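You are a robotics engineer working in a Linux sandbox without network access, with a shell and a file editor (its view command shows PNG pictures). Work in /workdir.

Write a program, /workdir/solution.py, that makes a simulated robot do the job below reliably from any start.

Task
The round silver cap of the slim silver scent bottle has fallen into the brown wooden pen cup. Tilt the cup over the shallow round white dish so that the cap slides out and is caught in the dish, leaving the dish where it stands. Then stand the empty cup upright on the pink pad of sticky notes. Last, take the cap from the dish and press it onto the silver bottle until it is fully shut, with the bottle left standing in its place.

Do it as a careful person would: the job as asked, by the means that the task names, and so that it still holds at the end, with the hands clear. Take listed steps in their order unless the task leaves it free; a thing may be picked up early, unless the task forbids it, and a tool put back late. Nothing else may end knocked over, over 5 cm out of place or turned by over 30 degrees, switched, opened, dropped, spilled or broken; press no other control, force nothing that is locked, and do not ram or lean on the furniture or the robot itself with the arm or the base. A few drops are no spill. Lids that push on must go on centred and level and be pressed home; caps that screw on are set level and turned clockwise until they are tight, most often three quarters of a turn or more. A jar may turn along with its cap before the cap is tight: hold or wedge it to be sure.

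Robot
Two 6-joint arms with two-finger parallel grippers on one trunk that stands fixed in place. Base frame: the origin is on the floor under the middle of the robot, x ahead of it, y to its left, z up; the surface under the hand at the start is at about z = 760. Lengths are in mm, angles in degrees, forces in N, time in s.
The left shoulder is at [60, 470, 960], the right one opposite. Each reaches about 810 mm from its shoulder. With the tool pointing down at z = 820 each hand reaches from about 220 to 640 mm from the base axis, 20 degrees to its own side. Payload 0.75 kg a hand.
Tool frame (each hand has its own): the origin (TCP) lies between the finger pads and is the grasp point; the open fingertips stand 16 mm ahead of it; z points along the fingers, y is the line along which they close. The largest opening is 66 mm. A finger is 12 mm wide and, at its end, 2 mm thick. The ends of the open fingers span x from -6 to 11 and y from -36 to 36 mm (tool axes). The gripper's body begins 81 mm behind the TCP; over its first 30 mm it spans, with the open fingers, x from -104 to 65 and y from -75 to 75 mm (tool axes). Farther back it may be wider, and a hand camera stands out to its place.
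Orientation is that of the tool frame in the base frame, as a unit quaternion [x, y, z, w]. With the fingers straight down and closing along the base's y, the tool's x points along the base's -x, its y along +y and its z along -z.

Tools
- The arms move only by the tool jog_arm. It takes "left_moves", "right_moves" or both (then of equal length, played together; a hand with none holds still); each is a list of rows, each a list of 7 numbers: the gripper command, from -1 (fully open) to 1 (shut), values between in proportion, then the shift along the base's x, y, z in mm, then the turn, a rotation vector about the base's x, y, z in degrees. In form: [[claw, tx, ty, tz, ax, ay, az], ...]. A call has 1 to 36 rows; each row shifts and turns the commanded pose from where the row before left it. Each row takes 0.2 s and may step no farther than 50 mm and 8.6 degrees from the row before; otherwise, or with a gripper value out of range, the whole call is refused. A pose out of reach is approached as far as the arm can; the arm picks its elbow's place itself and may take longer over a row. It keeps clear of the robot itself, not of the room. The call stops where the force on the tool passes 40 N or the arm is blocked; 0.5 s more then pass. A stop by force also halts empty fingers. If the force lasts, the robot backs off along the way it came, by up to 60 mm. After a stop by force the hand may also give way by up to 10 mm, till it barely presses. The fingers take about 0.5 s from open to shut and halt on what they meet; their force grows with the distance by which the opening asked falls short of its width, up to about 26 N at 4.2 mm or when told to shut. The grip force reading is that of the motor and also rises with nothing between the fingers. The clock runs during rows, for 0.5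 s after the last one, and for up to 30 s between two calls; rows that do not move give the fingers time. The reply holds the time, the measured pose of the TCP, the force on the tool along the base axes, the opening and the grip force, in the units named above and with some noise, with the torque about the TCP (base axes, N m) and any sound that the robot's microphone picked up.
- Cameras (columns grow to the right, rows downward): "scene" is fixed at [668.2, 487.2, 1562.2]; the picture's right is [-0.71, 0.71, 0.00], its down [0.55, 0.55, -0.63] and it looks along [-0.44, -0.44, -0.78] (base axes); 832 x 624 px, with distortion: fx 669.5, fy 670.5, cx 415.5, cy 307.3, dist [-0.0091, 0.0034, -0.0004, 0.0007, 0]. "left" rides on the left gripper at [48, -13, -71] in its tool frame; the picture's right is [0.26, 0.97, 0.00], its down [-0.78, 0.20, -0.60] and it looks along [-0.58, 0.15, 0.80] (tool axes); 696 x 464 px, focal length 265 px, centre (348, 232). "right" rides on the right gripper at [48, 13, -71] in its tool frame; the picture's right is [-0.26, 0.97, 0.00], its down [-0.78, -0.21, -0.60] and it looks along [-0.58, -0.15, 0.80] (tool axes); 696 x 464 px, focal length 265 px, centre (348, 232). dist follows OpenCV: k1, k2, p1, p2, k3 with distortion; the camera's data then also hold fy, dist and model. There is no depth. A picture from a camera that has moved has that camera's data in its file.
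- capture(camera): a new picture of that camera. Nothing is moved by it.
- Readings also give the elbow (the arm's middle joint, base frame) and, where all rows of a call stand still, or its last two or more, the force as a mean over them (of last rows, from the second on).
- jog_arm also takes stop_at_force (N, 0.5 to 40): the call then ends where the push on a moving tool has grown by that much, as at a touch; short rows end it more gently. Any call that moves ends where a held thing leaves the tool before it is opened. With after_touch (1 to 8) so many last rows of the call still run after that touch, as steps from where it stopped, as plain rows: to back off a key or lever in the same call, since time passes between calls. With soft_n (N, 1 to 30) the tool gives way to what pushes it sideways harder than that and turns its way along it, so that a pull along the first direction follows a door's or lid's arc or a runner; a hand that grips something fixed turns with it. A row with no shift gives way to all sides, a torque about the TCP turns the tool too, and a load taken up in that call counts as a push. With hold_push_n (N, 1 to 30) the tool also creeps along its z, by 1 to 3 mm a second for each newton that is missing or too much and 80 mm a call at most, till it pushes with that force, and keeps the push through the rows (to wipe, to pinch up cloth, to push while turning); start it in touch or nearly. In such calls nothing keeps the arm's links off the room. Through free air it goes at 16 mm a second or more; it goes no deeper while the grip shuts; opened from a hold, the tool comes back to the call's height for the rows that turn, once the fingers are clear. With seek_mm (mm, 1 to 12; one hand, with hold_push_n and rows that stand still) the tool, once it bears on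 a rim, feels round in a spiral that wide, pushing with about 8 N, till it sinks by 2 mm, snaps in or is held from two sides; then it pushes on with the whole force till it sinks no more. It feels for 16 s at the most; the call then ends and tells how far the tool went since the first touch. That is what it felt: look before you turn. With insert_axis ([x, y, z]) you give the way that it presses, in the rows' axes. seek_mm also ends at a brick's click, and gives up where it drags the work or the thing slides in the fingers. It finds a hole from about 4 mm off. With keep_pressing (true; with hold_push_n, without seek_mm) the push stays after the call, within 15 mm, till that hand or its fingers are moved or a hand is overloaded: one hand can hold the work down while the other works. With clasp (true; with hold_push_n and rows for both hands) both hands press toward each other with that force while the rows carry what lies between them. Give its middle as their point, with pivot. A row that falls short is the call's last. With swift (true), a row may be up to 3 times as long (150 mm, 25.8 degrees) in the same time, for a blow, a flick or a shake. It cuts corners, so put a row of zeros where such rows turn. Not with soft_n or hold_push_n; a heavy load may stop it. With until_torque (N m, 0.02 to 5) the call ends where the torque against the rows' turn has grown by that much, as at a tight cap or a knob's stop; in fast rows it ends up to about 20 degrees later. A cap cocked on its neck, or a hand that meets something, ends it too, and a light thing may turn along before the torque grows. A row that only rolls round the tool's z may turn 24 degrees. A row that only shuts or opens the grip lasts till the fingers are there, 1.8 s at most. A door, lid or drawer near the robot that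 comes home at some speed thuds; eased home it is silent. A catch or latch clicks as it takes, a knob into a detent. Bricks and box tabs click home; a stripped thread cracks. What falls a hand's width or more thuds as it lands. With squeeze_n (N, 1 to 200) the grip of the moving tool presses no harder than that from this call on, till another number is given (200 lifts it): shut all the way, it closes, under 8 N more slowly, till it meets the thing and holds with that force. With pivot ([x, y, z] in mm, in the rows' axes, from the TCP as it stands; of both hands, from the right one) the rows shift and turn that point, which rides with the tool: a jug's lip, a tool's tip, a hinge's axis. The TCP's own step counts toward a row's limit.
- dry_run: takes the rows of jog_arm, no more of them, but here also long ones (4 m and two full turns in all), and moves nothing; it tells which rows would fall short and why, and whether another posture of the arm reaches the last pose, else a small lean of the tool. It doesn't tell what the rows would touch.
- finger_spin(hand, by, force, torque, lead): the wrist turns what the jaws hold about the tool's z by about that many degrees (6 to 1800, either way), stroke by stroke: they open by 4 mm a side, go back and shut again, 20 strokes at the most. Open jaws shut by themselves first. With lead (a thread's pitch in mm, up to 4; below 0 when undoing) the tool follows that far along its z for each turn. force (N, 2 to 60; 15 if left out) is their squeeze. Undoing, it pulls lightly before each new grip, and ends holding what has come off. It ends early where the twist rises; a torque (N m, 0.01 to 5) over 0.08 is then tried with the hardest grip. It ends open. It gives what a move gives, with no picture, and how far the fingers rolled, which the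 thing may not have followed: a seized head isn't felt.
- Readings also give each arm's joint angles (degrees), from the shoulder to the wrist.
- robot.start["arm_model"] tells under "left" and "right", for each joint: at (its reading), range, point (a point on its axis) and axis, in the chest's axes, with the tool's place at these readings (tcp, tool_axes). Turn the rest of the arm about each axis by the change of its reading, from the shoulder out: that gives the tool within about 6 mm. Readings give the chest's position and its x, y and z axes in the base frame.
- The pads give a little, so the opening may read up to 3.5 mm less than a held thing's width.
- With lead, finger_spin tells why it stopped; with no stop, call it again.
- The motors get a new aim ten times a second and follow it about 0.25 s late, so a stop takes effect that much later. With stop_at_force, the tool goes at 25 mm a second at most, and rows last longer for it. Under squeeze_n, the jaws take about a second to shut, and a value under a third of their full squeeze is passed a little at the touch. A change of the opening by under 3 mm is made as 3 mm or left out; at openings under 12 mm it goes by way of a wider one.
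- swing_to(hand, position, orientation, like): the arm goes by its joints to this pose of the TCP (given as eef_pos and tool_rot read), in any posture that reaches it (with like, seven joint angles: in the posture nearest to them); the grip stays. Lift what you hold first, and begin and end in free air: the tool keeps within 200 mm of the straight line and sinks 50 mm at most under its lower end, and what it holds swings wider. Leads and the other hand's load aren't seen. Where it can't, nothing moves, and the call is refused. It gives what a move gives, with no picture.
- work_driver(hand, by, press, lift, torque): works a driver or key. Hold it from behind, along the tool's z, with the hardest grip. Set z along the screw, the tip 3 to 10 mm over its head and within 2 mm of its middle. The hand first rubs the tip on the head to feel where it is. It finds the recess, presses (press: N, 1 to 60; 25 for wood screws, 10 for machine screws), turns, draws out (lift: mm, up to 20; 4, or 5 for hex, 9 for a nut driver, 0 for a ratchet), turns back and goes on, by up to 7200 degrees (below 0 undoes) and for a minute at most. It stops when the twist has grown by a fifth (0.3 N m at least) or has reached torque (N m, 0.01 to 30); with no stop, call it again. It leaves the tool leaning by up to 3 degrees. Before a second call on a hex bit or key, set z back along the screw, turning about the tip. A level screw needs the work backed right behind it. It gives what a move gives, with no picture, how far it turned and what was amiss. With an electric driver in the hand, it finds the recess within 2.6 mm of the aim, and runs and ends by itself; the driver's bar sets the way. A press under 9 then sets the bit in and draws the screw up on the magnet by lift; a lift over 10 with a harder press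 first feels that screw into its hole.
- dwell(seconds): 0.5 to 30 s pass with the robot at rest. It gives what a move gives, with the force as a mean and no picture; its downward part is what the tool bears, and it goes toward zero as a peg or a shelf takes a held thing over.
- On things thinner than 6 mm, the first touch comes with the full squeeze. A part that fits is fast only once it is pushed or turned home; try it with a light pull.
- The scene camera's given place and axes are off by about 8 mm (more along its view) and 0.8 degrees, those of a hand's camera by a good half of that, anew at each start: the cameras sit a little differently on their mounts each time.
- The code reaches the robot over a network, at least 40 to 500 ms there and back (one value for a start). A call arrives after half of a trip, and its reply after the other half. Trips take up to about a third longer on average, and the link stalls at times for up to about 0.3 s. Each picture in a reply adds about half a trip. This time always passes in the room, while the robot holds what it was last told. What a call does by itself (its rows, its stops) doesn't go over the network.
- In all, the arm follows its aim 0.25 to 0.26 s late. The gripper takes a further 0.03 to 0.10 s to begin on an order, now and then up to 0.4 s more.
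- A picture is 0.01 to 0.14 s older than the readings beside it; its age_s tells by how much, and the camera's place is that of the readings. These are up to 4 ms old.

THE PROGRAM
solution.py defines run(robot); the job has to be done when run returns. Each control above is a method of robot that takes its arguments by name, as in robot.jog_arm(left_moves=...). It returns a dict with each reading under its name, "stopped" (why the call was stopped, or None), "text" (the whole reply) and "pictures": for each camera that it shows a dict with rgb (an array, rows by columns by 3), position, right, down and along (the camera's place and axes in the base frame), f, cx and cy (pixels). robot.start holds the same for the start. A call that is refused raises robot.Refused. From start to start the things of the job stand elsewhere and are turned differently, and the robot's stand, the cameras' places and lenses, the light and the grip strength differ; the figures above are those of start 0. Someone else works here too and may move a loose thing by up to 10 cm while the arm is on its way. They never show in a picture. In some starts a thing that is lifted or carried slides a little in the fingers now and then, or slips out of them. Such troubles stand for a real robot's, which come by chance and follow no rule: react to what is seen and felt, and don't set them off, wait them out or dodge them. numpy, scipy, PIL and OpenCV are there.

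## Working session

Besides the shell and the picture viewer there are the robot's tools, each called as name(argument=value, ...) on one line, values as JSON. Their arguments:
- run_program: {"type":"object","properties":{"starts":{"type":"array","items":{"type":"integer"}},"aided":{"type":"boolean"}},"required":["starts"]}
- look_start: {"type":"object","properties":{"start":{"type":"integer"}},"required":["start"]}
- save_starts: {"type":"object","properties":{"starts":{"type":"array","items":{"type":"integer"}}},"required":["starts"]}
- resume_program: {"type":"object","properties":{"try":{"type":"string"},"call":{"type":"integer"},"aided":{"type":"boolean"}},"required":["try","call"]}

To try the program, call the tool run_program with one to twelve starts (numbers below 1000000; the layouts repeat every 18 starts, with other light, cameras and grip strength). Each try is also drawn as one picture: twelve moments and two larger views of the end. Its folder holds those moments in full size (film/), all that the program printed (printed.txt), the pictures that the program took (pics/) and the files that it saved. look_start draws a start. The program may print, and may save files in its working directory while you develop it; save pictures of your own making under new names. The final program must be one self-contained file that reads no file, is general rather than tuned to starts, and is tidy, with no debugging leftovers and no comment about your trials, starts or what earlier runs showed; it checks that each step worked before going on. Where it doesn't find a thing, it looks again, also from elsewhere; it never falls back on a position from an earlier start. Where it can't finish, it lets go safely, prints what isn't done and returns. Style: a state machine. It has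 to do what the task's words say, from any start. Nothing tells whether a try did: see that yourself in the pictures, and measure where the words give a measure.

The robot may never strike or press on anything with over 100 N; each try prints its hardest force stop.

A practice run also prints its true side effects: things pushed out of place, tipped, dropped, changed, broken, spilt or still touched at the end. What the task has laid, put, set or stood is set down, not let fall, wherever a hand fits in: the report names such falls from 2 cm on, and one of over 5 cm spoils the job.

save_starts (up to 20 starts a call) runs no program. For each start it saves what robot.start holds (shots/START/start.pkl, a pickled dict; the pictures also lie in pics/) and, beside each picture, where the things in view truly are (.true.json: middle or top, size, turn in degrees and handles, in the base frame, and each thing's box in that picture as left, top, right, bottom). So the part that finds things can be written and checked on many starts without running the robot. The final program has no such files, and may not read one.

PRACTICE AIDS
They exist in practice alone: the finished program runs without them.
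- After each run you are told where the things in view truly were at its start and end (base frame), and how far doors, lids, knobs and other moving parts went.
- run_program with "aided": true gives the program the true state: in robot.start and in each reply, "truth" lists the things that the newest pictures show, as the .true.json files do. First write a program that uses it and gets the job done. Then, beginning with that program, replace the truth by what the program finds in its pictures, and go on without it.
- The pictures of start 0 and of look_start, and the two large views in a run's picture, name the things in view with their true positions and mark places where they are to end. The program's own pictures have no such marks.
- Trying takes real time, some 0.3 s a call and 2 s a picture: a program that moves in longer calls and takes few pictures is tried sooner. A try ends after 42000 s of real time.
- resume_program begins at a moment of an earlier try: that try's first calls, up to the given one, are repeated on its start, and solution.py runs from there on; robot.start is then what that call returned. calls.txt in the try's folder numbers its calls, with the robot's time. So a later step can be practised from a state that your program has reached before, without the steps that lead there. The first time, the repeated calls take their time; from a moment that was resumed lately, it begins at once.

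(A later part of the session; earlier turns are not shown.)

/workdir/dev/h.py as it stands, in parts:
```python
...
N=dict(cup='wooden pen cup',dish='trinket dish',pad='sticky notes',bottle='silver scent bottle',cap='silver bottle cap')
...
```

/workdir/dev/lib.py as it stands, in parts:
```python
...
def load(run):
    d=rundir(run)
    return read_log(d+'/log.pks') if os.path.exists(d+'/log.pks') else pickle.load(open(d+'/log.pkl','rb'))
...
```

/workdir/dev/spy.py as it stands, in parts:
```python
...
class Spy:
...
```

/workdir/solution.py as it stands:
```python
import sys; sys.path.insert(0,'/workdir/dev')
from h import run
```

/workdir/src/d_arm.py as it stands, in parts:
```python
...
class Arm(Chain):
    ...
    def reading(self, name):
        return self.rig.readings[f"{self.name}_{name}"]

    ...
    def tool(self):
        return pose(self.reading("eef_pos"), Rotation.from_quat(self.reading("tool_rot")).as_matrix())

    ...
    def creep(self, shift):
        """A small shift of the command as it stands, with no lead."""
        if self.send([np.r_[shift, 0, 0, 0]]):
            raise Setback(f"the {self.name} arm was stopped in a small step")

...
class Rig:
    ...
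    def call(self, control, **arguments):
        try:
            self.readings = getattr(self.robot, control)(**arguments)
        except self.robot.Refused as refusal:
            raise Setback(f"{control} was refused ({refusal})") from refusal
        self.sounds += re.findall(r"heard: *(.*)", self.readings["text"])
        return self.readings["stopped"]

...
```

```bash
cd /workdir; cut -c1-220 runs/033_start2/dbg.txt | head -210
```

```text
-- begin 0 0.0
1 mount 1.36 [ 3.9 -1.9 -5.9] | 
3 mount 1.28 [-5.2 -1.3  4.8] | 
-- survey 4 8.9
5 moved [] | cup [422.0, 152.0, 812.0] t0 dish [495.0, 41.0, 772.0] t0 pad [561.0, 240.0, 765.0] t0 bottle [429.0, -139.0, 819.0] t0 cap [422.0, 152.0, 787.0] t0
5 find cup <1.21/1.00 [421.  152.5 763.9] h-151 t0> <0.37/1.00 [437.5 160.2 760.6] h124 t0> | 
5 find dish <1.03/1.00 [493.8  39.3 759.6] h107 t0> <0.59/1.00 [512.4  49.4 760.9] h119 t0> | 
5 find pad <0.99/1.00 [559.3 241.2 759.5] h-56 t0> <0.62/1.00 [578.  242.6 759.8] h17 t0> | 
5 find bottle <0.74/1.00 [ 427.1 -143.4  758.8] h-90 t1> <0.40/1.00 [558.   60.1 760.5] h135 t0> | 
-- reach_cup 5 8.9
5 plan left [ 38.  31. 128. -13. -36.   5.] spare 8 pitch 33  | 
10 moved [] | cup [422.0, 152.0, 812.0] t0 dish [495.0, 41.0, 772.0] t0 pad [561.0, 240.0, 765.0] t0 bottle [429.0, -139.0, 819.0] t0 cap [422.0, 152.0, 787.0] t0
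-- take_cup 10 21.7
11 cup <1.17/0.99 [412.6 142.5 763.9] h133 t1> [ -8.4 -10.    3.9] [-1.  -1.  -2.7] | cup [422.0, 152.0, 812.0] t0
14 cup <1.18/1.00 [413.4 143.  763.7] h133 t1> [ 0.8  0.5 -0.3] [-0.1 -0.1 -0.9] | cup [422.0, 152.0, 812.0] t0
18 cup <1.09/1.00 [413.8 143.3 763.2] h140 t1> [ 0.5  0.3 -0.5] [ 0.2 -0.   1.7] | cup [422.0, 152.0, 812.0] t0
21 cup <1.16/0.81 [414.6 144.2 762.8] h153 t1> [ 0.7  1.  -0.4] [ 0.3 -0.1  0.3] | cup [422.0, 152.0, 812.0] t0
26 load <1.23/0.67 [415.3 143.6 780.7] h158 t2> [ 0.9 -0.1 -0. ] [ 0.4 -0.3  0.4] 55.60 | cup [422.0, 151.0, 830.0] t0
-- reach_dish 26 35.6
26 plan left [  55.   49.   88. -137.   66.  -16.] spare 4 pitch -8  | 
   [REFUSED swing_to it found no way there; nothing moved [ 42.9  24.4   0.  110.5 -79.7  10.9  55. ] ]
   [REFUSED swing_to it found no way there; nothing moved [ 43.7  27.8   0.  106.7 -91.5  17.1  62.7] ]
   [REFUSED swing_to it found no way there; nothing moved [  44.4   31.1    0.   102.8 -103.3   23.3   70.4] ]
31 load <1.23/0.66 [569.4 124.  857.9] h-132 t50> [-0.2  0.2  0.2] [0.1 0.  0. ] 55.60 | cup [552.0, 104.0, 892.0] t49
32 moved [] | cup [552.0, 104.0, 892.0] t49 dish [495.0, 41.0, 772.0] t0 pad [561.0, 240.0, 765.0] t0 bottle [429.0, -139.0, 819.0] t0 cap [422.0, 152.0, 787.0] t0
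-- pour 32 44.4
35 tilt 90 | cup [562.0, 91.0, 851.0] t89 cap [422.0, 152.0, 787.0] t0 dish [495.0, 41.0, 772.0] t0
40 tilt 130 | cup [550.0, 36.0, 872.0] t130 cap [422.0, 152.0, 787.0] t0 dish [495.0, 41.0, 772.0] t0
   [call 42 None ['heard: thud'] ]
44 tilt 153 | cup [527.0, 44.0, 906.0] t154 cap [485.0, 31.0, 780.0] t90 dish [495.0, 41.0, 772.0] t0
46 load <1.20/0.68 [567.4 124.6 884.2] h-126 t49> [ 0.1 -0.1 -0.1] [-0.   0.3 -0.2] 55.60 | cup [552.0, 103.0, 918.0] t48
-- check_dish 46 88.5
50 moved [] | cup [560.0, 242.0, 852.0] t1 dish [495.0, 41.0, 772.0] t0 pad [561.0, 240.0, 765.0] t0 bottle [429.0, -139.0, 819.0] t0 cap [485.0, 31.0, 780.0] t90
50 glitter 0.96 | cap [485.0, 31.0, 780.0] t90 dish [495.0, 41.0, 772.0] t0
-- reach_pad 50 94.1
50 plan left [ 19.  35. 112. -41. -28.  25.] spare 11 pitch 33 heading=-41 lean=0 | 
52 moved [] | cup [559.0, 241.0, 847.0] t1 dish [495.0, 41.0, 772.0] t0 pad [561.0, 240.0, 765.0] t0 bottle [429.0, -139.0, 819.0] t0 cap [485.0, 31.0, 780.0] t90
-- stand_cup 52 95.5
53 load <1.14/0.68 [550.3 233.8 796.2] h-22 t1> [ 1.4  0.2 -0.4] [-0.   0.4 -0.3] 55.60 | cup [558.0, 242.0, 847.0] t2
53 pad <1.29/0.32 [554.5 231.5 761.1] h-116 t0> | pad [561.0, 240.0, 765.0] t0 cup [558.0, 242.0, 847.0] t2
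55 load <1.18/0.67 [555.3 231.8 792.7] h-136 t1> [-1.3  0.   0.7] [-0.  -0.3  0.5] 55.60 | cup [563.0, 240.0, 843.0] t1
55 pad <1.27/0.31 [554.1 231.3 761.5] h-119 t1> | pad [561.0, 240.0, 765.0] t0 cup [563.0, 240.0, 843.0] t1
57 load <1.10/0.68 [554.4 230.9 779.8] h-132 t1> [ 0.2 -0.4 -0.3] [-0.1 -0.  -0. ] 55.60 | cup [562.0, 239.0, 830.0] t1
57 pad <1.11/0.49 [554.9 230.9 761.4] h-162 t0> | pad [561.0, 240.0, 765.0] t0 cup [562.0, 239.0, 830.0] t1
59 load <1.01/0.68 [553.6 230.4 773.7] h-126 t0> [-0.   0.2  0. ] [ 0.   0.  -0.1] 55.60 | cup [561.0, 239.0, 824.0] t1
59 pad <1.04/0.62 [554.9 231.  761.4] h-174 t0> | pad [561.0, 240.0, 765.0] t0 cup [561.0, 239.0, 824.0] t1
63 stood <1.23/1.00 [555.9 228.9 772.9] h153 t1> [ 0.9 -2.2  1.5] 0.83 | cup [564.0, 240.0, 822.0] t0 pad [561.0, 240.0, 765.0] t0
-- find_cap 63 106.9
63 plan left [46. 38. 79. -0. 45. -0.] spare 35 pitch 72  | 
67 dish <0.88/0.84 [494.5  37.3 762.7] h164 t2> | dish [495.0, 41.0, 772.0] t0
67 cap 0.94 <0.58/1.00 [468.2  17.5 781.3] h34 t89> | cap [485.0, 31.0, 780.0] t90
-- reach_cap 67 115.4
67 plan left [40. 55. 56. 20. 56. 62.] spare -0 pitch 68 opening=35 | 
-- take_cap 69 123.0
70 cap <0.42/1.00 [469.6  20.3 781.2] h34 t88> 1.05 | cap [485.0, 31.0, 780.0] t90
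72 cap <0.52/1.00 [469.   20.  780.7] h34 t89> 1.00 | cap [485.0, 31.0, 780.0] t90
77 cap <0.61/1.00 [468.6  19.4 779.5] h34 t89> 0.98 | cap [485.0, 31.0, 780.0] t90
87 cap <0.71/1.00 [468.2  19.  779.7] h35 t88> 1.00 | cap [485.0, 31.0, 780.0] t90
91 load <0.61/0.78 [467.7  18.6 801.5] h35 t86> [-0.   0.   2.9] [-0.2 -2.9  0.7] 23.80 | cap [484.0, 31.0, 805.0] t90
-- reach_bottle 91 142.2
91 plan left [ 68.  52.  67.  72. -33. -58.] spare 71 pitch 15 heading=-35 | 
95 load <0.50/0.77 [394.2 -83.2 887.6] h-33 t15> [-0.2  0.2  0.8] [ 0.1 -1.9 -0.5] 23.80 | cap [403.0, -84.0, 904.0] t20
95 bottle <0.78/0.85 [ 428.1 -139.8  763.3] h-146 t1> [-31.5  58.3   7.6] | [-26.  55. 125.] t20 b0
-- post_watcher 95 151.2
95 plan right [  16.   16.  118. -112.  -51.   61.] spare 20 pitch 40  | 
100 post <0.63/0.97 [ 424.7 -134.5  756.1] h-7 t1> | 
-- bring_cap_over 100 161.3
103 load <0.61/0.74 [ 417.1 -116.   905.8] h-45 t15> [ 0.1  0.4 -1.3] [-0.4 -1.7  1.3] 23.80 | cap [427.0, -119.0, 923.0] t22
103 bottle <0.85/0.58 [ 427.9 -137.6  761.8] h-125 t1> [-9.1 24.  27.2] | [ -2.  20. 144.] t22 b0
104 cross <0.38/0.80 [ 420.1 -111.3  899.7] h-30 t17> <0.67/0.97 [ 424.2 -136.1  756.2] h14 t1> -1.51 [-7.8 23.2 27.2] | [ -2.  20. 144.] t22 b0
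106 load <0.60/0.75 [ 435.9 -143.7  902.1] h-41 t18> [1.3 0.  0. ] [-0.2  1.   0.6] 23.80 | cap [447.0, -148.0, 920.0] t24
106 bottle <0.97/0.33 [ 426.7 -135.8  762.1] h-130 t2> [11.3 -5.3 23.2] | [ 18.  -9. 141.] t24 b0
107 cross <0.45/0.79 [ 438.2 -144.4  897.1] h-30 t23> <0.67/0.97 [ 424.  -136.9  756.4] h23 t2> 0.24 [11.1 -5.2 23.2] | [ 18.  -9. 141.] t24 b0
-- hook_cap 107 167.1
119 load <0.58/0.75 [ 428.4 -140.2  890.3] h-40 t16> [-0.4 -0.1 -0.8] [ 0.1 -0.5 -0.3] 23.80 | cap [440.0, -144.0, 908.0] t22
119 bottle <0.83/0.59 [ 427.2 -136.   762.4] h-129 t2> [ 3.8 -1.  11.2] | [ 11.  -5. 129.] t22 b0
120 cross <0.47/0.79 [ 431.4 -139.8  884.8] h-30 t21> <0.69/0.97 [ 424.2 -136.2  755.9] h13 t1> -0.93 [ 4.7 -1.4 11.2] | [ 11.  -5. 129.] t22 b0
125 load <0.60/0.76 [ 423.7 -139.7  886.8] h-36 t19> [ 0.5 -0.8 -2.1] [ 0.1  2.8 -0.7] 23.80 | cap [437.0, -144.0, 904.0] t22
125 bottle <0.86/0.72 [ 426.  -136.6  762.6] h-127 t2> [-0.4 -0.5  7.5] | [  8.  -5. 125.] t22 b0
126 cross <0.58/0.79 [ 429.1 -138.7  880.9] h-31 t23> <0.70/0.91 [ 424.5 -135.4  756. ] h13 t1> -2.82 [ 2.2 -1.7  7.5] | [  8.  -5. 125.] t22 b0
136 load <0.57/0.75 [ 421.5 -137.9  874.5] h-36 t17> [-1.5  0.8  4.2] [ 0.  -1.7 -0.1] 23.80 | cap [430.0, -140.0, 892.0] t22
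    0.2,1.3,10.9(0) -0.1,0.7,10.9(0) 0.0,0.8,10.5(0) 1.1,0.1,7.5(0) 1.9,0.7,2.9(0) 1.6,0.7,-0.6(0) 1.3,0.5,-2.1(0) 1.2,0.2,-2.1(2) 0.2,0.4,-4.3(1) -0.8,0.8,-4.6(2) -1.4,0.8,-4.4(3) -1.5,0.6,-4.4(4)
136 hooked [-0.   0.2 -4.8] [-0.3  0.2  0. ] | [  3.  -2. 112.] t22 b3
-- level_cap 136 189.7
138 load <0.60/0.78 [ 418.8 -137.6  873.3] h-35 t13> [ 0.8 -0.7 -2.3] [ 0.4  1.7 -1.4] 23.80 | cap [428.0, -139.0, 890.0] t16
138 bottle <0.63/0.53 [ 422.8 -136.6  763.1] h-155 t2> [-1.1  0.4 -6.6] | [  1.  -1. 110.] t16 b3
140 load <0.71/0.79 [ 422.  -137.6  872.8] h-70 t5> [-1.2  1.3  3.5] [-0.4  0.1  1.4] 23.80 | cap [426.0, -136.0, 889.0] t8
140 bottle <0.52/0.55 [ 421.9 -138.4  765.7] h151 t1> [ 1.3  0.2 -9.7] | [ -1.   0. 109.] t8 b3
142 load <0.69/0.79 [ 420.5 -138.6  876.6] h-172 t1> [0.4 0.  0.2] [-0.2  0.3  0.7] 23.80 | cap [425.0, -134.0, 892.0] t4
142 bottle <0.46/0.53 [ 421.  -138.3  765.9] h-159 t1> [ 1.3  0.4 -6.1] | [  0.   1. 113.] t4 b1
-- reach_top 147 210.4
147 plan right [41. 29. 81.  0. 66.  0.] spare 51 pitch 86  | 
-- press_cap 152 225.6
153 capped <0.61/1.00 [ 429.5 -137.9  748.8] h101 t2> 0.56 1.00 0.68 | [  0.   0. 108.] t0 b0
155 capped <0.71/0.97 [ 429.1 -138.2  752.7] h113 t2> 0.64 0.95 0.61 | [  0.   0. 108.] t0 b0
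160 capped <0.77/0.90 [ 429.2 -137.5  758.1] h148 t1> 0.71 0.83 0.49 | [  0.   0. 108.] t0 b0
163 push [-0.4 -0.3  6.2] [12.0, 12.2, 0.3] | [  0.   0. 108.] t0 b0
164 push [-0.3 -0.1  4.7] [13.2, 14.5, 1.3] | [  0.   0. 108.] t0 b0
165 push [0.1 0.  3.9] [14.7, 14.7, 2.1] | [  0.   0. 108.] t0 b0
167 push [0.1 0.2 2.7] [12.9, 13.8, 2.2] | [  0.   0. 108.] t0 b0
168 push [0.4 0.4 2.5] [11.8, 12.7, 2.7] | [  0.   0. 108.] t0 b0
169 push [1.1 0.6 2.5] [11.6, 11.2, 4.2] | [  0.   0. 108.] t0 b0
170 push [1.2 0.2 2.5] [10.1, 10.9, 3.5] | [  0.   0. 108.] t0 b0
172 push [0.8 0.2 2.3] [13.9, 12.3, 7.3] | [  1.   0. 108.] t0 b0
173 push [1.1 0.4 2.3] [10.6, 10.2, 8.4] | [  1.   1. 108.] t0 b0
174 push [0.7 0.1 2.3] [13.2, 11.7, 9.5] | [  1.   0. 108.] t0 b0
175 push [0.6 0.1 2.3] [12.0, 11.4, 10.9] | [  1.   0. 108.] t0 b0
177 push [ 0.3 -0.3  2.3] [12.5, 11.3, 11.6] | [  1.   0. 108.] t1 b0
178 push [0.6 0.1 2.3] [11.2, 10.3, 14.4] | [  1.   0. 108.] t0 b0
179 push [1.2 0.6 2.4] [11.4, 9.9, 15.3] | [  0.   0. 108.] t1 b0
180 push [0.9 0.3 2.3] [10.4, 9.0, 16.7] | [  0.   1. 108.] t0 b0
182 push [1.3 0.7 2.4] [9.6, 8.9, 18.5] | [  0.   0. 108.] t1 b0
183 push [1.  0.4 2.3] [10.1, 7.5, 18.5] | [  0.   0. 107.] t1 b0
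184 push [0.6 0.  2.3] [10.1, 7.9, 20.7] | [  1.   1. 107.] t1 b0
185 push [0.8 0.2 2.3] [9.4, 7.7, 22.2] | [  1.   1. 107.] t1 b0
187 push [1.  0.4 2.3] [5.8, 4.9, 22.0] | [  0.   0. 106.] t1 b0
188 push [0.5 0.5 1.7] [9.1, 8.8, 24.6] | [  0.   0. 107.] t0 b0
189 push [1.3 1.  1.7] [8.7, 7.4, 26.2] | [  1.   1. 107.] t1 b1
190 push [1.2 1.  1.7] [8.9, 9.3, 27.1] | [  1.   1. 107.] t1 b1
192 push [1.2 0.9 1.7] [9.4, 9.5, 28.8] | [  1.   1. 107.] t1 b1
193 push [0.8 0.3 1.7] [10.1, 9.0, 32.3] | [  0.   0. 107.] t1 b0
194 push [0.8 0.4 1.7] [11.1, 9.9, 33.1] | [  0.   0. 107.] t1 b0
195 push [0.9 0.5 1.7] [11.5, 10.0, 33.7] | [  1.   0. 107.] t1 b1
197 push [1.8 1.5 2.1] [12.0, 10.7, 36.5] | [  1.   1. 107.] t1 b1
198 lift [0.5 0.7 1.8] [9.5, 7.6, 30.0] | [  1.   0. 107.] t1 b0
199 lift [-0.6 -0.4  1.6] [4.9, 4.7, 24.5] | [  0.   0. 107.] t0 b0
200 lift [-2.2 -2.3  2.1] [0.1, -0.5, 19.7] | [ -1.  -1. 107.] t1 b1
202 lift [-3.7 -3.5  2. ] [-9.3, -9.2, 12.9] | [ -2.  -1. 107.] t2 b2
203 lift [-2.4 -2.1  2. ] [-8.7, -9.2, 10.4] | [ -2.  -1. 107.] t1 b1
204 lift [-3.6 -2.9  1.8] [-9.3, -9.8, 6.4] | [ -1.  -1. 107.] t2 b2
205 lift [-2.3 -2.   1.8] [-10.6, -10.1, 4.2] | [ -2.  -1. 107.] t1 b1
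207 lift [-2.1 -1.8  1.7] [-11.6, -11.1, 1.6] | [ -1.  -1. 107.] t1 b1
208 lift [-1.4 -1.3  1.6] [-13.9, -12.9, -2.2] | [ -1.  -1. 107.] t1 b1
209 lift [-0.8 -0.8  4. ] [-14.8, -13.1, -3.4] | [  0.   0. 107.] t0 b0
210 lift [-1.  -0.9  6.2] [-13.1, -11.3, -3.5] | [  0.   0. 107.] t0 b0
Setback in press_cap: the cap did not snap home.
-- recover 211 270.8
-- survey 214 280.8
215 moved [] | cup [564.0, 240.0, 822.0] t0 dish [495.0, 41.0, 772.0] t0 pad [561.0, 240.0, 765.0] t0 bottle [426.0, -135.0, 819.0] t0 cap [426.0, -135.0, 886.0] t0
-- reach_top 215 280.8
215 plan right [41. 29. 81.  0. 66.  0.] spare 51 pitch 86  | 
-- press_cap 217 288.4
218 capped <0.77/0.96 [ 430.5 -137.3  757.9] h148 t2> 0.71 0.93 0.64 | [  0.   0. 107.] t0 b0
220 capped <0.75/0.94 [ 430.2 -137.4  757.4] h149 t2> 0.72 0.91 0.65 | [  0.   0. 107.] t0 b0
222 capped <0.76/0.91 [ 429.8 -136.9  757.1] h149 t1> 0.72 0.84 0.55 | [  0.   0. 107.] t0 b0
226 push [-0.9  0.6  6. ] [-3.1, -2.4, 2.8] | [  0.   0. 107.] t0 b0
227 push [-0.3  1.   4.9] [-2.6, -0.9, 4.3] | [  0.   0. 107.] t0 b0
228 push [-0.   1.4  3.5] [3.7, 3.9, 6.5] | [  0.   0. 107.] t0 b0
229 push [-0.   1.5  2.5] [3.0, 3.9, 6.4] | [  0.   0. 107.] t0 b0
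231 push [0.5 2.  2.2] [10.6, 10.5, 14.0] | [  0.   0. 107.] t0 b0
232 push [1.5 2.3 2.5] [11.0, 10.7, 14.8] | [  1.   1. 107.] t1 b1
233 push [0.4 1.9 2.2] [11.5, 10.1, 16.5] | [  0.   0. 107.] t0 b0
234 push [0.3 1.7 2.2] [9.9, 10.5, 18.0] | [  0.   0. 107.] t0 b0
236 push [0.5 1.8 2.2] [9.1, 9.7, 20.0] | [  0.   0. 107.] t0 b0
237 push [-0.2  1.2  2.1] [9.2, 11.3, 19.1] | [  0.   0. 106.] t0 b0
238 push [-0.   1.3  2.1] [7.8, 9.6, 20.6] | [  0.   0. 107.] t0 b0
239 push [0.4 1.  2.3] [7.7, 9.2, 24.4] | [  0.   0. 107.] t0 b0
241 push [0.2 0.9 2.3] [8.2, 10.7, 24.3] | [  0.   0. 107.] t0 b0
242 push [0.5 0.9 2.3] [8.7, 10.1, 26.4] | [  0.   0. 107.] t0 b0
243 push [1.3 0.8 2.2] [8.2, 12.2, 27.1] | [  1.   0. 107.] t1 b1
244 push [1.6 0.9 2.3] [9.6, 11.7, 29.2] | [  0.   0. 107.] t1 b1
246 push [1.6 0.9 2.3] [8.7, 11.8, 30.6] | [  0.   0. 107.] t1 b1
247 push [1.2 0.7 2.2] [10.1, 12.4, 32.1] | [  1.   0. 107.] t1 b1
248 push [1.3 0.9 2.3] [11.5, 12.3, 33.7] | [  0.   0. 107.] t1 b1
249 push [0.6 0.4 2.3] [11.1, 12.5, 36.2] | [  1.   0. 107.] t0 b0
251 lift [-0.   0.3  2.3] [2.4, 5.1, 27.7] | [  0.   0. 107.] t0 b0
252 lift [-0.8 -0.2  2.4] [0.2, 2.7, 23.0] | [  0.   0. 107.] t0 b0
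253 lift [-2.  -2.2  2.5] [-5.2, -2.9, 19.8] | [ -1.  -1. 107.] t1 b1
254 lift [-3.  -3.4  2.6] [-11.2, -9.0, 13.5] | [ -1.  -2. 107.] t2 b2
256 lift [-1.9 -2.9  2.5] [-11.2, -7.6, 11.4] | [ -1.  -2. 107.] t2 b2
257 lift [-1.4 -2.5  2.5] [-11.6, -8.9, 7.7] | [  0.  -1. 107.] t2 b2
258 lift [-1.3 -2.6  2.4] [-11.6, -10.5, 4.5] | [  0.  -2. 107.] t2 b2
259 lift [-0.9 -2.5  2.4] [-13.0, -11.6, 0.8] | [  0.  -2. 107.] t2 b2
261 lift [-0.9 -2.6  2.4] [-13.3, -12.3, -2.3] | [  0.  -2. 107.] t2 b2
262 lift [ 0.6 -1.6  5.4] [-14.4, -13.4, -3.4] | [  0.  -1. 107.] t1 b1
Setback in press_cap: the cap did not snap home.
-- recover 263 323.3
-- survey 266 332.9
267 moved [] | cup [564.0, 240.0, 822.0] t0 dish [495.0, 41.0, 772.0] t0 pad [561.0, 240.0, 765.0] t0 bottle [426.0, -135.0, 819.0] t0 cap [426.0, -135.0, 886.0] t0
-- reach_top 267 332.9
267 plan right [41. 29. 81.  0. 66.  0.] spare 51 pitch 86  | 
-- press_cap 269 340.4
270 capped <0.76/0.93 [ 431.1 -137.6  758.4] h154 t2> 0.68 0.87 0.65 | [  0.   0. 107.] t0 b0
272 capped <0.77/0.96 [ 430.3 -136.9  757.1] h156 t1> 0.70 0.93 0.64 | [  0.   0. 107.] t0 b0
274 capped <0.77/0.91 [ 429.8 -137.1  757.2] h145 t1> 0.73 0.84 0.55 | [  0.   0. 107.] t0 b0
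276 push [0.2 0.4 4. ] [4.1, 2.8, 6.4] | [  0.   0. 107.] t0 b0
277 push [0.4 0.1 2.7] [3.7, 2.4, 6.9] | [  0.   0. 107.] t0 b0
279 push [0.  0.8 2.1] [5.9, 4.0, 8.7] | [  0.   0. 107.] t0 b0
280 push [0.8 1.2 2.2] [12.8, 9.2, 13.6] | [  1.   0. 107.] t0 b0
281 push [1.1 1.5 2.2] [12.2, 9.8, 14.9] | [  1.   1. 107.] t1 b1
282 push [0.3 0.7 2.1] [11.2, 9.8, 16.5] | [  0.   0. 107.] t0 b0
284 push [0.1 0.4 2.1] [8.7, 9.1, 18.0] | [  0.   0. 107.] t0 b0
285 push [0.2 0.4 2.2] [9.7, 8.7, 18.3] | [  0.   0. 107.] t0 b0
286 push [0.5 1.1 2.2] [9.4, 9.0, 22.0] | [  1.   0. 107.] t1 b0
287 push [0.7 1.4 2.2] [8.5, 8.4, 22.3] | [  1.   1. 107.] t1 b1
289 push [0.8 1.3 2.3] [9.7, 8.2, 24.3] | [  0.   1. 107.] t1 b1
290 push [0.4 0.9 2.2] [8.2, 9.2, 25.4] | [  1.   0. 107.] t0 b0
291 push [0.9 1.3 2.3] [6.6, 7.5, 26.9] | [  0.   1. 107.] t1 b1
292 push [1.4 1.4 2.2] [9.9, 10.1, 29.2] | [  0.   1. 107.] t1 b1
294 push [1.3 1.3 2.2] [9.4, 8.8, 29.7] | [  0.   1. 107.] t1 b1
295 push [0.9 0.9 2.2] [11.0, 9.5, 31.4] | [  0.   1. 107.] t1 b1
296 push [0.9 0.9 2.2] [9.8, 10.9, 33.8] | [  0.   1. 107.] t1 b1
297 push [0.  0.6 2.4] [9.9, 9.9, 34.9] | [  1.   0. 107.] t0 b0
299 lift [-0.4  0.3  2.3] [9.1, 8.8, 30.3] | [  0.   0. 106.] t0 b0
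300 lift [-1.3 -0.7  2.2] [-1.3, -2.0, 22.5] | [  0.  -1. 107.] t0 b0
301 lift [-2.7 -1.9  2.5] [-5.7, -4.4, 17.2] | [ -1.  -1. 107.] t1 b1
302 lift [-3.4 -2.4  2.6] [-9.5, -7.6, 12.9] | [ -1.  -2. 107.] t2 b2
304 lift [-2.4 -1.8  2.1] [-10.3, -8.8, 10.2] | [ -1.  -1. 107.] t1 b1
305 lift [-2.4 -2.   2.1] [-10.7, -8.5, 7.2] | [ -1.  -1. 107.] t1 b1
306 lift [-1.4 -2.2  2.2] [-12.0, -8.9, 3.0] | [ -1.  -2. 107.] t1 b1
```

```bash
cd /workdir; grep -n "heard\|call " runs/033_start2/dbg.txt | head; ls runs/033_start2 runs/022_start2; cat runs/033_start2/printed.txt | head -30; sed -n 1,5p runs/033_start2/calls.txt; grep -l "snap" runs/*/printed.txt runs/*/dbg.txt runs/*/calls.txt
```

```text
29:   [call 42 None ['heard: thud'] ]
runs/022_start2:
calls.txt
dbg.txt
film
film.png
log.pks
pics
printed.txt
solution.py

runs/033_start2:
calls.txt
dbg.txt
film
film.png
log.pks
pics
printed.txt
solution.py
Setback in press_cap: the cap did not snap home. Setback in press_cap: the cap did not snap home. Setback in press_cap: the cap did not snap home. Setback in press_cap: the cap did not snap home. Setback in press_cap: the cap did not snap home. Setback in press_cap: the cap did not snap home. Setback in press_cap: the cap did not snap home. Setback in press_cap: the cap did not snap home. Setback in press_cap: the cap did not snap home. Giving up: reach_top has been tried too often. Done: Done: Not done: 1 0.2 s capture
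2 3.8 s jog_arm
3 4.0 s capture
4 8.9 s jog_arm
5 9.1 s capture
runs/031_start2/printed.txt
runs/033_start2/printed.txt
runs/022_start2/dbg.txt
runs/033_start2/dbg.txt
```

```bash
cd /workdir; cat runs/022_start2/printed.txt | cut -c1-200 | tail -70; cat runs/022_start2/dbg.txt 2>/dev/null | cut -c1-200 | tail -80
```

```text
S.Setback: the right arm was stopped (stopped in row 4 (right hand): the force on the tool passed its limit at 44 N (the readings are from after the stop); the commanded pose is now the measured one)

-- resumed 0
3 start [  0.   0. 108.] tilt 0 0 [426.0, -143.0, 819.0] [868.0, 906.0] F [8.6, 7.7, -8.8] z 903.3 39.6
[41.78 17.14 86.08  0.   61.79  0.  ]
0.47 [ 432.62 -140.5   763.61]
0.52 [ 429.73 -141.77  764.48]
0.45 [ 428.87 -141.95  764.54]
0.42 [ 428.63 -142.77  765.85]
33 down2 [  0.   0. 108.] tilt 0 0 [426.0, -143.0, 819.0] [868.0, 906.0] F [1.9, 1.0, 5.0] z 931.2 0.0
36 down4 [  0.   0. 108.] tilt 0 0 [426.0, -143.0, 819.0] [868.0, 906.0] F [2.9, 3.0, 5.7] z 928.7 0.0
39 down6 [  0.   0. 108.] tilt 0 0 [426.0, -143.0, 819.0] [868.0, 906.0] F [2.9, 2.7, 7.1] z 926.1 0.0
42 down8 [  0.   0. 108.] tilt 0 0 [426.0, -143.0, 819.0] [868.0, 906.0] F [-2.8, -2.2, 4.8] z 923.2 0.0
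45 down10 [  1.   0. 108.] tilt 1 0 [426.0, -143.0, 819.0] [868.0, 906.0] F [-2.5, -3.2, 3.7] z 923.2 0.0
48 down12 [  2.   1. 108.] tilt 7 0 [426.0, -143.0, 819.0] [866.0, 908.0] F [7.8, 6.6, 10.0] z 922.6 0.0
51 down14 [  1.   0. 107.] tilt 5 0 [426.0, -143.0, 819.0] [866.0, 907.0] F [5.2, 2.7, 10.7] z 922.3 0.0
   [call 52 None ['heard: snap'] ]
54 down16 [  2.   1. 105.] tilt 5 0 [426.0, -143.0, 819.0] [863.0, 904.0] F [8.1, 7.0, 15.3] z 919.5 0.0
57 down18 [  2.   1. 105.] tilt 5 0 [426.0, -143.0, 819.0] [863.0, 904.0] F [5.7, 4.4, 16.7] z 919.5 0.0
60 down20 [  2.   1. 105.] tilt 5 0 [426.0, -143.0, 819.0] [863.0, 904.0] F [6.4, 5.1, 23.8] z 919.5 0.0
63 down22 [  1.   2. 105.] tilt 5 0 [427.0, -143.0, 819.0] [863.0, 904.0] F [11.2, 10.3, 33.9] z 919.3 0.0
   [call 64 stopped in row 4 (right hand): the force on the tool passed its limit at 44 N (the readings are from after the stop); the commanded pose is now the measured one [] ]
Traceback (most recent call last):
  File "solution.py", line 23, in run
    job=Dev(Spy(robot)); job.out=so; drive(job,job.resumed)
                                     ~~~~~^^^^^^^^^^^^^^^^^
  File "/workdir/dev/e10.py", line 27, in drive
    job.rig.robot.tag=state.__name__; print('--',state.__name__,job.rig.robot.calls); state=state()
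                                                                                            ~~~~~^^
  File "solution.py", line 18, in resumed
    a.move(shifted(t0,-UP*dz),3); s.rel(f'down{dz}')
    ~~~~~~^^^^^^^^^^^^^^^^^^^^^^
  File "src", line 631, in move
S.Setback: the right arm was stopped (stopped in row 4 (right hand): the force on the tool passed its limit at 44 N (the readings are from after the stop); the commanded pose is now the measured one)
```

```bash
cd /workdir; cat runs/031_start2/printed.txt | cut -c1-600 | tail; cat dev/lib.py; cd dev; python3 -c "
from lib import *
L=load('33_2')
for l in (L[0],L[-1]):
    for t in l['truth']:
        if 'cap' in t['name'] or 'bottle' in t['name']: print(t)
"; cat ../runs/023_start2/solution.py; cat ../runs/023_start2/dbg.txt | cut -c1-200 | tail -40
```

```text
      IN -5.5 14 e 0.0 0.0
snap False [2.3, 1.7, 17.1] 20.9 20
import sys,glob,pickle,json,types,time,os
import numpy as np, cv2
np.set_printoptions(suppress=True,linewidth=200,precision=2)
def source(): return ''.join(open(f).read() for f in sorted(glob.glob('/workdir/src/[a-z]_*.py')))
S=types.ModuleType('S'); exec(compile(source(),'src','exec'),S.__dict__); S.note=lambda *a:None
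globals().update({k:v for k,v in S.__dict__.items() if not k.startswith('__')})
def rundir(run):
    r,_,s=str(run).partition('_'); return glob.glob(f'/workdir/runs/{int(r):03d}_'+(f'start{s}' if s else '*'))[0]
from spy import Spy,read_log
def load(run):
    d=rundir(run)
    return read_log(d+'/log.pks') if os.path.exists(d+'/log.pks') else pickle.load(open(d+'/log.pkl','rb'))
def shot(s):
    d=pickle.load(open(f'/workdir/shots/{s}/start.pkl','rb'))
    return d,{t['name']:t for c in('left','right','scene') for t in json.load(open(f'/workdir/shots/{s}/pics/000_{c}.true.json'))['things']}
S_NAMES=S.NAMES if hasattr(S,'NAMES') else None
NAMES=dict(cup='wooden pen cup',dish='trinket dish',pad='sticky notes',bottle='silver scent bottle',cap='silver bottle cap')
def tpose(t): return pose([*t['centre'][:2],t['foot_top_z'][0]],about_z(t['yaw']))
def draw(view,items,at=None,z=3,w=400,h=400,text='',gamma=1):
    im=np.clip(255*(view.image[:,:,::-1]/255)**gamma,0,255).astype(np.uint8); im[view.free==0]//=2
    c=view.pixels(np.array(at,float)) if at is not None else np.array(im.shape[1::-1])/2
    o=np.array([w/2,h/2])-c*z; im=cv2.warpAffine(im,np.c_[np.eye(2)*z,o],(w,h),flags=cv2.INTER_CUBIC)
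    for k,(sh,f) in enumerate(items):
        _,u,_=view.outline(sh,f)
        for a in u[view.shows(u)]: cv2.circle(im,tuple(((a*z+o)*16).astype(int)),14,[(0,255,0),(0,0,255),(255,128,0),(0,255,255)][k%4],-1,cv2.LINE_AA,4)
    cv2.putText(im,text,(4,16),0,.5,(0,255,255),1,cv2.LINE_AA); return im
def sheet(ims,cols,path='/workdir/tmp/m.png'):
    ims=list(ims)
    while len(ims)%cols: ims.append(np.zeros_like(ims[0]))
    cv2.imwrite(path,np.vstack([np.hstack(ims[i:i+cols]) for i in range(0,len(ims),cols)]))
def tool_of(read,h): return pose(read[h+'_eef_pos'],Rotation.from_quat(read[h+'_tool_rot']).as_matrix())
def mount_of(start,h):
    v=View(start['pictures'][h]); T=tool_of(start,h); F=Fingers(start[h+'_gripper_width'])
    pr=Prior(T,5,.5); best=None
    for c in sweep(v,F,[shifted(T,d*unit(T[:3,3]-v.eye)) for d in(-10,-6,-3,0,3,6,10)],35,3):
        c=refine([v],F,c,pr); a=v.agreement(F,c)[0]
        if best is None or a>best[0]: best=(a,c)
    return T,best[1],best[0]
def hand_view(l,corr):
    h=l['cam']; T=tool_of(l['read'],h); v=View(l['pic']); v.camera=T@corr@inverse(T)@v.camera
    for w in Fingers(l['read'][h+'_gripper_width']).wedges: v.hide(carry(T,w))
    return v
{'name': 'silver scent bottle', 'centre': [429.0, -139.0, 819.0], 'size': [35.0, 35.0, 118.0], 'yaw': -4.0, 'tilt': 0, 'foot_top_z': [760.0, 878.0]}
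{'name': 'silver bottle cap', 'centre': [422.0, 152.0, 787.0], 'size': [25.0, 25.0, 38.0], 'yaw': -168.0, 'tilt': 0, 'foot_top_z': [768.0, 806.0]}
{'name': 'silver scent bottle', 'centre': [431.0, -132.0, 819.0], 'size': [35.0, 35.0, 118.0], 'yaw': -5.0, 'tilt': 0, 'foot_top_z': [760.0, 878.0]}
{'name': 'silver bottle cap', 'centre': [431.0, -132.0, 886.0], 'size': [25.0, 25.0, 38.0], 'yaw': 88.0, 'tilt': 0, 'foot_top_z': [867.0, 905.0]}
import sys; sys.path.insert(0,'/workdir/dev')
from lib import *
from e8 import tell,NAMES_
from e10 import drive
import e13,traceback
class Dev(e13.Dev):
    def resumed(s):
        s.rig.call('dwell',seconds=.5); r=s.rig.robot; s.obs,s.arm=s.rig.arms; a=s.arm
        a.mount=pose([-5.23,-1.34,4.71]); s.obs.mount=pose([3.99,-1.72,-5.77]); a.claw=1
        s.rel('start')
        for k in range(4): a.send([[0,0,6,0,0,0]]); s.rel('up')
        a.send([[0,0,10,0,0,0]]*3); a.grip(66); s.rel('up'); print(r.truth[NAMES_['cap']],r.truth[NAMES_['bottle']])
def run(robot):
    so=sys.stdout; sys.stdout=open('dbg.txt','w',buffering=1)
    try:
        job=Dev(Spy(robot)); job.out=so; drive(job,job.resumed)
    except Exception: traceback.print_exc(file=sys.stdout); print(traceback.format_exc()[-200:],file=so)
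    finally: sys.stdout=so
-- resumed 0
3 start [  2.   1. 105.] tilt 5 0 [426.0, -143.0, 819.0] [863.0, 904.0] F [4.3, 4.0, 16.0] z 919.2 0.0
6 up [  0.   0. 105.] tilt 3 1 [426.0, -144.0, 819.0] [864.0, 904.0] F [3.0, 2.7, 12.6] z 919.8 0.0
9 up [ -1.   0. 105.] tilt 1 2 [425.0, -145.0, 819.0] [865.0, 903.0] F [-3.9, -3.4, 7.6] z 920.2 0.0
12 up [ -2.  -1. 106.] tilt 2 2 [425.0, -145.0, 819.0] [865.0, 904.0] F [-2.7, -2.7, 4.8] z 920.9 0.0
15 up [ -3.  -2. 105.] tilt 3 3 [424.0, -146.0, 820.0] [865.0, 905.0] F [-8.5, -7.0, -1.6] z 921.2 0.0
19 up [  0.   0. 107.] tilt 0 0 [426.0, -143.0, 819.0] [867.0, 905.0] F [7.4, 7.0, -2.6] z 937.4 65.9
{'name': 'silver bottle cap', 'centre': [426.0, -143.0, 886.0], 'size': [25.0, 25.0, 38.0], 'yaw': 159.0, 'tilt': 0, 'foot_top_z': [867.0, 905.0]} {'name': 'silver scent bottle', 'centre': [426.0, -14
```

```bash
cd /workdir; sed -n 155,200p runs/033_start2/calls.txt | tr '\n' ';'; echo; cat runs/024_start2/solution.py; cat runs/024_start2/dbg.txt | cut -c1-200; cat runs/031_start2/solution.py | head -80; tail -40 runs/031_start2/dbg.txt | cut -c1-200
```

```text
155 227.9 s capture;156 229.2 s jog_arm;157 230.0 s jog_arm;158 230.8 s jog_arm;159 231.7 s jog_arm;160 231.8 s capture;161 232.9 s jog_arm;162 233.7 s jog_arm;163 234.6 s jog_arm;164 235.4 s jog_arm;165 236.2 s jog_arm;166 237.1 s jog_arm;167 237.2 s capture;168 238.2 s jog_arm;169 239.0 s jog_arm;170 239.8 s jog_arm;171 240.7 s jog_arm;172 240.8 s capture;173 241.8 s jog_arm;174 242.6 s jog_arm;175 243.5 s jog_arm;176 244.3 s jog_arm;177 244.5 s capture;178 245.5 s jog_arm;179 246.3 s jog_arm;180 247.2 s jog_arm;181 248.0 s jog_arm;182 248.2 s capture;183 249.1 s jog_arm;184 249.9 s jog_arm;185 250.8 s jog_arm;186 251.6 s jog_arm;187 251.8 s capture;188 252.8 s jog_arm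;189 253.6 s jog_arm;190 254.4 s jog_arm;191 255.3 s jog_arm;192 255.4 s capture;193 256.4 s jog_arm;194 257.2 s jog_arm;195 258.1 s jog_arm;196 258.9 s jog_arm;197 259.0 s capture;198 260.0 s jog_arm;199 260.8 s jog_arm;200 261.7 s jog_arm;
import sys; sys.path.insert(0,'/workdir/dev')
from lib import *
from e8 import tell,NAMES_
from e10 import drive
import e13,traceback
class Dev(e13.Dev):
    def resumed(s):
        s.rig.call('dwell',seconds=.5); r=s.rig.robot; s.obs,s.arm=s.rig.arms; a=s.arm
        a.mount=pose([-5.23,-1.34,4.71]); s.obs.mount=pose([3.99,-1.72,-5.77]); a.claw=-1
        s.rel('start'); C=tpose(r.truth[NAMES_['cap']]); ax=a.tool[:3,:3]
        for h,d in((20,8),(8,3),(0,2),(0,2)):
            c=track(a.look(),CAP,C,d,2); C=c.frame; print(round(c.fit,2),C[:3,3])
            a.move(pose(carry(C,UP*(24+h))-ax@[3,0,8],ax),5,within=1)
        a.grip(0); s.rel('gripped'); t0=a.tool
        for dz in(4,8,14): a.move(shifted(t0,UP*dz),4); s.rel(f'up{dz}')
        a.move(shifted(t0,-UP*1),4); s.rel('down'); a.grip(66); s.rel('open'); print(repr(s.rig.readings['text'])); print(s.rig.readings.keys())
def run(robot):
    so=sys.stdout; sys.stdout=open('dbg.txt','w',buffering=1)
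    try:
        job=Dev(Spy(robot)); job.out=so; drive(job,job.resumed)
    except Exception: traceback.print_exc(file=sys.stdout); print(traceback.format_exc()[-200:],file=so)
    finally: sys.stdout=so
-- resumed 0
3 start [  0.   0. 107.] tilt 0 0 [426.0, -143.0, 819.0] [867.0, 905.0] F [7.0, 6.2, -3.1] z 937.2 65.9
0.68 [ 428.6  -142.94  863.01]
0.72 [ 428.58 -142.13  862.72]
0.75 [ 427.69 -142.39  865.28]
0.78 [ 427.18 -142.1   866.66]
21 gripped [  0.   0. 107.] tilt 0 0 [426.0, -144.0, 819.0] [866.0, 905.0] F [14.5, 13.1, -0.6] z 898.8 23.7
24 up4 [  0.   1. 106.] tilt 1 1 [425.0, -146.0, 821.0] [868.0, 906.0] F [-2.3, -1.4, -8.0] z 900.2 23.7
27 up8 [  1.   0. 107.] tilt 0 0 [425.0, -144.0, 826.0] [873.0, 912.0] F [-0.5, -0.4, -10.1] z 905.7 23.7
30 up14 [  0.   0. 106.] tilt 0 0 [428.0, -144.0, 833.0] [880.0, 918.0] F [0.5, -1.9, -11.2] z 912.5 23.7
33 down [  0.  -1. 107.] tilt 1 1 [427.0, -141.0, 822.0] [869.0, 908.0] F [3.1, 2.1, 5.8] z 901.9 23.7
36 open [  0.   0. 107.] tilt 0 0 [427.0, -141.0, 819.0] [867.0, 905.0] F [3.6, 3.4, 1.8] z 901.9 66.0
"time: 303.7\nleft_eef_pos: [393.5, -71.7, 883.1]\nleft_tool_rot: [0.549, 0.728, -0.249, 0.326]\nleft_force: [0.7, -1.7, 1.6]\nleft_mean force: [1.14, -1.88, 0.52]\nleft_torque: [-0.01, -0.14, 0.08]\n
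dict_keys(['stopped', 'text', 'time', 'left_eef_pos', 'left_tool_rot', 'left_force', 'left_mean force', 'left_torque', 'left_gripper_width', 'left_grip_force', 'left_joint angles', 'left_elbow', 'righ
import sys; sys.path.insert(0,'/workdir/dev')
from lib import *
from e8 import tell,NAMES_
from e10 import drive
import e21,traceback
class Dev(e21.Dev):
    def fit_cap(s):
        a=s.arm; s.start_gauge(); g=s.g; r=s.rig.robot
        u=about_z(a.radial(g.bottle[:3,3])+25)[:,0]; v=np.cross(UP,u)
        s.glide(u,17,.4,0*u)
        for th,h in((11,-6),(5,-7),(0,-8)):
            a.move(s.tilted(u,th,UP*h),4); s.m(f'level{th}')
        top=a.tool; g.watcher=None; snap=False
        for n in range(24):
            err=(top-a.tool)[:3,3]*[1,1,0]
            st=a.send([[*(.5*err-UP*1.5),0,0,0]]); t=s.rig.readings['text']; snap='snap' in t
            print('   cmd',n*1.5+1.5,'moved',(a.tool-top)[:3,3],'F',a.reading('force'),a.opening,st,snap)
            if n%3==2: s.m('press')
            if snap or st or a.reading('force')[2]>30 or a.tool[2,3]<top[2,3]-12: break
        s.m('end'); print('snap',snap,a.reading('force'),a.reading('grip_force'),n,file=s.out)
        for n in range(12):
            err=(top-a.tool)[:3,3]*[1,1,0]
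            a.send([[*(.5*err+UP*2.5),0,0,0]]); print('   up',n,'moved',(a.tool-top)[:3,3],'F',a.reading('force'))
            if a.reading('force')[2]<4: break
        s.m('unloaded'); a.grip(45); s.rel('open'); a.move(cap_approach(a.tool)[0],8); s.rel('away')
def run(robot):
    so=sys.stdout; sys.stdout=open('dbg.txt','w',buffering=1)
    try:
        job=Dev(Spy(robot)); job.out=so; drive(job,job.resumed)
    except Exception: traceback.print_exc(file=sys.stdout); print(traceback.format_exc()[-200:],file=so)
    finally: sys.stdout=so
      IN 14 e 0.0 0.0
 64 level11  1 0.73 [ 0.8   0.49  0.4   0.73 -0.13] pred [ -1.68   1.55 111.13] off [ -0.22  -0.76 111.33] lean [-12.4   5.7] true [  1.    3.  111.7] 13 1 Fz 5.2
 67 level5   1 0.76 [ 0.71  0.46  0.46  0.72 -1.56] pred [ -0.44  -0.78 109.07] off [  0.3   -0.57 109.52] lean [-4.9  2.7] true [  0.    0.  110.7] 4 1 Fz 6.9
 70 level0   1 0.68 [ 0.7   0.46  0.38  0.71 -0.12] pred [ -0.76  -0.05 109.11] off [ -0.22  -0.96 109.16] lean [-0.6 -0.1] true [ -1.   -3.  109.7] 1 1 Fz 7.0
   cmd 1.5 moved [ 0.4 -0.5 -0.5] F [3.4, 3.6, 6.9] 23.9 None False
   cmd 3.0 moved [ 0.6 -0.6 -1. ] F [1.6, 3.6, 6.8] 23.9 None False
   cmd 4.5 moved [ 0.8 -0.9 -2.6] F [3.5, 2.0, 6.8] 23.9 None False
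 74 press    1 0.65 [0.72 0.46] pred [  0.29  -2.29 106.55] off [ -0.17  -0.8  106.48] lean [-0.5 -0.4] true [  0.   -2.  107.7] 2 1 Fz 6.8
   cmd 6.0 moved [ 0.9 -1.2 -3.4] F [3.6, 2.0, 7.1] 23.9 None False
   cmd 7.5 moved [ 0.2 -0.1 -3.6] F [0.0, -1.0, 9.2] 23.9 None False
   cmd 9.0 moved [ 0.3  0.1 -3.7] F [-1.9, -2.5, 9.4] 23.9 None False
 78 press    1 0.64 [0.73 0.45] pred [ -0.26   1.03 105.51] off [  0.12  -0.31 105.79] lean [ 0.7 -1.1] true [  0.   -1.  106.7] 2 0 Fz 9.4
   cmd 10.5 moved [ 0.5  0.4 -3.8] F [-3.3, -3.3, 10.4] 23.9 None False
   cmd 12.0 moved [ 0.5  1.  -3.9] F [-1.7, -2.7, 10.7] 23.9 None False
   cmd 13.5 moved [ 0.6  1.5 -4. ] F [-2.6, -0.3, 12.2] 23.9 None False
 82 press    1 0.66 [0.74 0.45] pred [  0.87   0.85 105.22] off [  0.64   0.25 105.51] lean [ 0.6 -1.6] true [  0.   -1.  106.7] 2 0 Fz 12.2
   cmd 15.0 moved [ 0.7  1.6 -4.2] F [4.1, 2.0, 12.6] 23.9 None False
   cmd 16.5 moved [ 0.8  2.  -4.4] F [0.6, 2.0, 13.4] 23.9 None False
   cmd 18.0 moved [ 0.9  2.1 -4.5] F [2.3, 2.8, 13.9] 23.9 None False
 86 press    1 0.66 [0.72 0.44] pred [  0.76   0.24 105.54] off [  0.85   0.16 105.45] lean [-0.2 -1.1] true [  1.    0.  106.7] 0 0 Fz 13.9
   cmd 19.5 moved [ 1.3  2.2 -4.5] F [3.6, 4.2, 13.7] 23.9 None False
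   cmd 21.0 moved [ 0.7  1.7 -4.6] F [5.1, 5.3, 14.4] 23.9 None False
   cmd 22.5 moved [ 0.3  0.3 -4.5] F [4.5, 6.7, 14.7] 23.9 None False
 90 press    1 0.65 [0.67 0.46] pred [  0.47  -1.14 105.58] off [  0.81  -0.17 105.39] lean [-0.6 -1.5] true [  0.   -1.  106.7] 1 0 Fz 14.7
   cmd 24.0 moved [ 0.4  0.3 -4.6] F [4.8, 5.7, 16.1] 23.9 None False
   cmd 25.5 moved [ 0.6  0.5 -4.7] F [3.1, 4.3, 18.1] 23.9 None False
   cmd 27.0 moved [ 1.2 -0.1 -4.9] F [4.0, 3.7, 19.4] 23.9 None False
 94 press    1 0.72 [0.71 0.46] pred [  1.53  -0.94 105.23] off [  0.64  -0.61 105.25] lean [-1.4 -1.2] true [  0.   -2.  106.7] 1 1 Fz 19.4
   cmd 28.5 moved [ 0.8 -1.1 -5.1] F [4.8, 4.1, 17.8] 23.9 None False
   cmd 30.0 moved [  0.1  -1.4 -10.3] F [3.6, 2.4, 15.9] 23.4 None False
   cmd 31.5 moved [ -0.4  -0.3 -12.1] F [2.3, 1.7, 17.1] 23.5 None False
 98 press    1 0.18 [0.75 0.4 ] pred [-1.71  1.37 96.91] off [-0.76  1.61 97.34] lean [-0.8 -0.4] true [  0.   -1.  106.7] 1 1 Fz 17.1
 99 end      1 0.19 [0.74 0.4 ] pred [-0.75  1.72 97.46] off [-0.71  1.65 97.39] lean [-0.8 -0.5] true [  0.   -1.  106.7] 1 1 Fz 17.1
   up 0 moved [ -0.4  -0.2 -12.5] F [1.7, 2.2, 12.2]
   up 1 moved [ -1.   -0.8 -13.5] F [4.5, 3.1, 8.1]
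   up 2 moved [ -1.4  -0.9 -13.7] F [2.5, 2.5, 4.9]
   up 3 moved [ -1.6  -1.4 -13.6] F [3.3, 2.4, 3.4]
104 unloaded 1 0.18 [0.74 0.42] pred [-3.53  0.11 97.54] off [-2.84  0.49 97.22] lean [-0.6  1.1] true [ -1.   -2.  106.7] 1 1 Fz 3.4
107 open [  0.   0. 108.] tilt 0 0 [428.0, -140.0, 819.0] [868.0, 906.0] F [-2.0, -3.7, -2.2] z 886.2 45.2
110 away [  0.   0. 108.] tilt 0 0 [428.0, -140.0, 819.0] [868.0, 906.0] F [8.4, 7.9, -7.7] z 907.4 45.2
```

```bash
cd /workdir; cat > solution.py <<'EOF'
import sys; sys.path.insert(0,'/workdir/dev')
from lib import *
import h
def run(robot):
    f=open('dbg.txt','w',buffering=1); r=Spy(robot); rig=Rig(r); a=rig.arms[1]; a.claw=1
    rig.call('dwell',seconds=.5)
    t0=a.tool[:3,3].copy()
    def extra(t): return [l for l in t.split('\n') if not l.startswith(('left_','right_','chest','time'))]
    for k in range(30):
        a.creep((t0-a.tool[:3,3])*[.5,.5,0]-UP*2); print(k,(a.tool[:3,3]-t0).round(1),a.reading('force'),extra(rig.readings['text']),file=f)
        c=r.capture(camera='right'); T=r.truth; cap,b=T[h.N['cap']],T[h.N['bottle']]
        print('     ',cap['centre'],cap['foot_top_z'],cap['tilt'],b['centre'],b['tilt'],extra(c['text']),file=f)
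        if a.reading('force')[2]>30: break
    print(repr(c['text']),c.keys(),file=f)
EOF
```

```text
(no output)
```

resume_program(try="033_start2", call=162, aided=true)

```text
start 2: the program crashed; ended at 237 s after 3 calls; force stops 0; side effects: chrome scent/cap tipped; chrome scent/cap on the floor; picture: runs/034_start2/film.png
truly, at the start (base frame, mm): wooden pen cup middle [422.0, 152.0, 812.0], turned -168.0 degrees; trinket dish middle [495.0, 41.0, 772.0], turned -1.0 degrees; sticky notes middle [561.0, 240.0, 765.0], turned 5.0 degrees; silver scent bottle middle [429.0, -139.0, 819.0], turned -4.0 degrees; silver bottle cap middle [422.0, 152.0, 787.0], turned -168.0 degrees
truly, at the end (base frame, mm): wooden pen cup middle [563.0, 239.0, 822.0], turned -160.0 degrees; trinket dish middle [494.0, 40.0, 772.0], turned -1.0 degrees; sticky notes middle [561.0, 240.0, 765.0], turned 5.0 degrees; silver scent bottle middle [429.0, -139.0, 819.0], turned -4.0 degrees; mug middle [695.0, -380.0, 807.0], turned -80.0 degrees; teaspoon middle [590.0, -420.0, 767.0], turned -78.0 degrees; mug middle [765.0, -280.0, 807.0], turned -125.0 degrees; creased handkerchief middle [768.0, 47.0, 777.0], its own corners [[626.0, 185.0, 778.0], [628.0, -74.0, 780.0], [893.0, -80.0, 777.0], [891.0, 179.0, 781.0]], 100% lying open; table ironing board middle [765.0, 50.0, 768.0], turned -90.0 degrees
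truly, parts that move: dial turns from 0 (shut) to 355 (open) degrees: 0 at the start, 0 to 0 on the way, 0 at the end; spray bottle trigger turns from 0 (shut) to 20 (open) degrees: -0 at the start, -0 to -0 on the way, -0 at the end; kettle switch turns from 0 (shut) to 14 (open) degrees: 0 at the start, 0 to 0 on the way, 0 at the end
Traceback (most recent call last):
  File "solution.py", line 11, in run
    c=r.capture(camera='right'); T=r.truth; cap,b=T[h.N['cap']],T[h.N['bottle']]
                                                  ~^^^^^^^^^^^^
KeyError: 'silver bottle cap'
```

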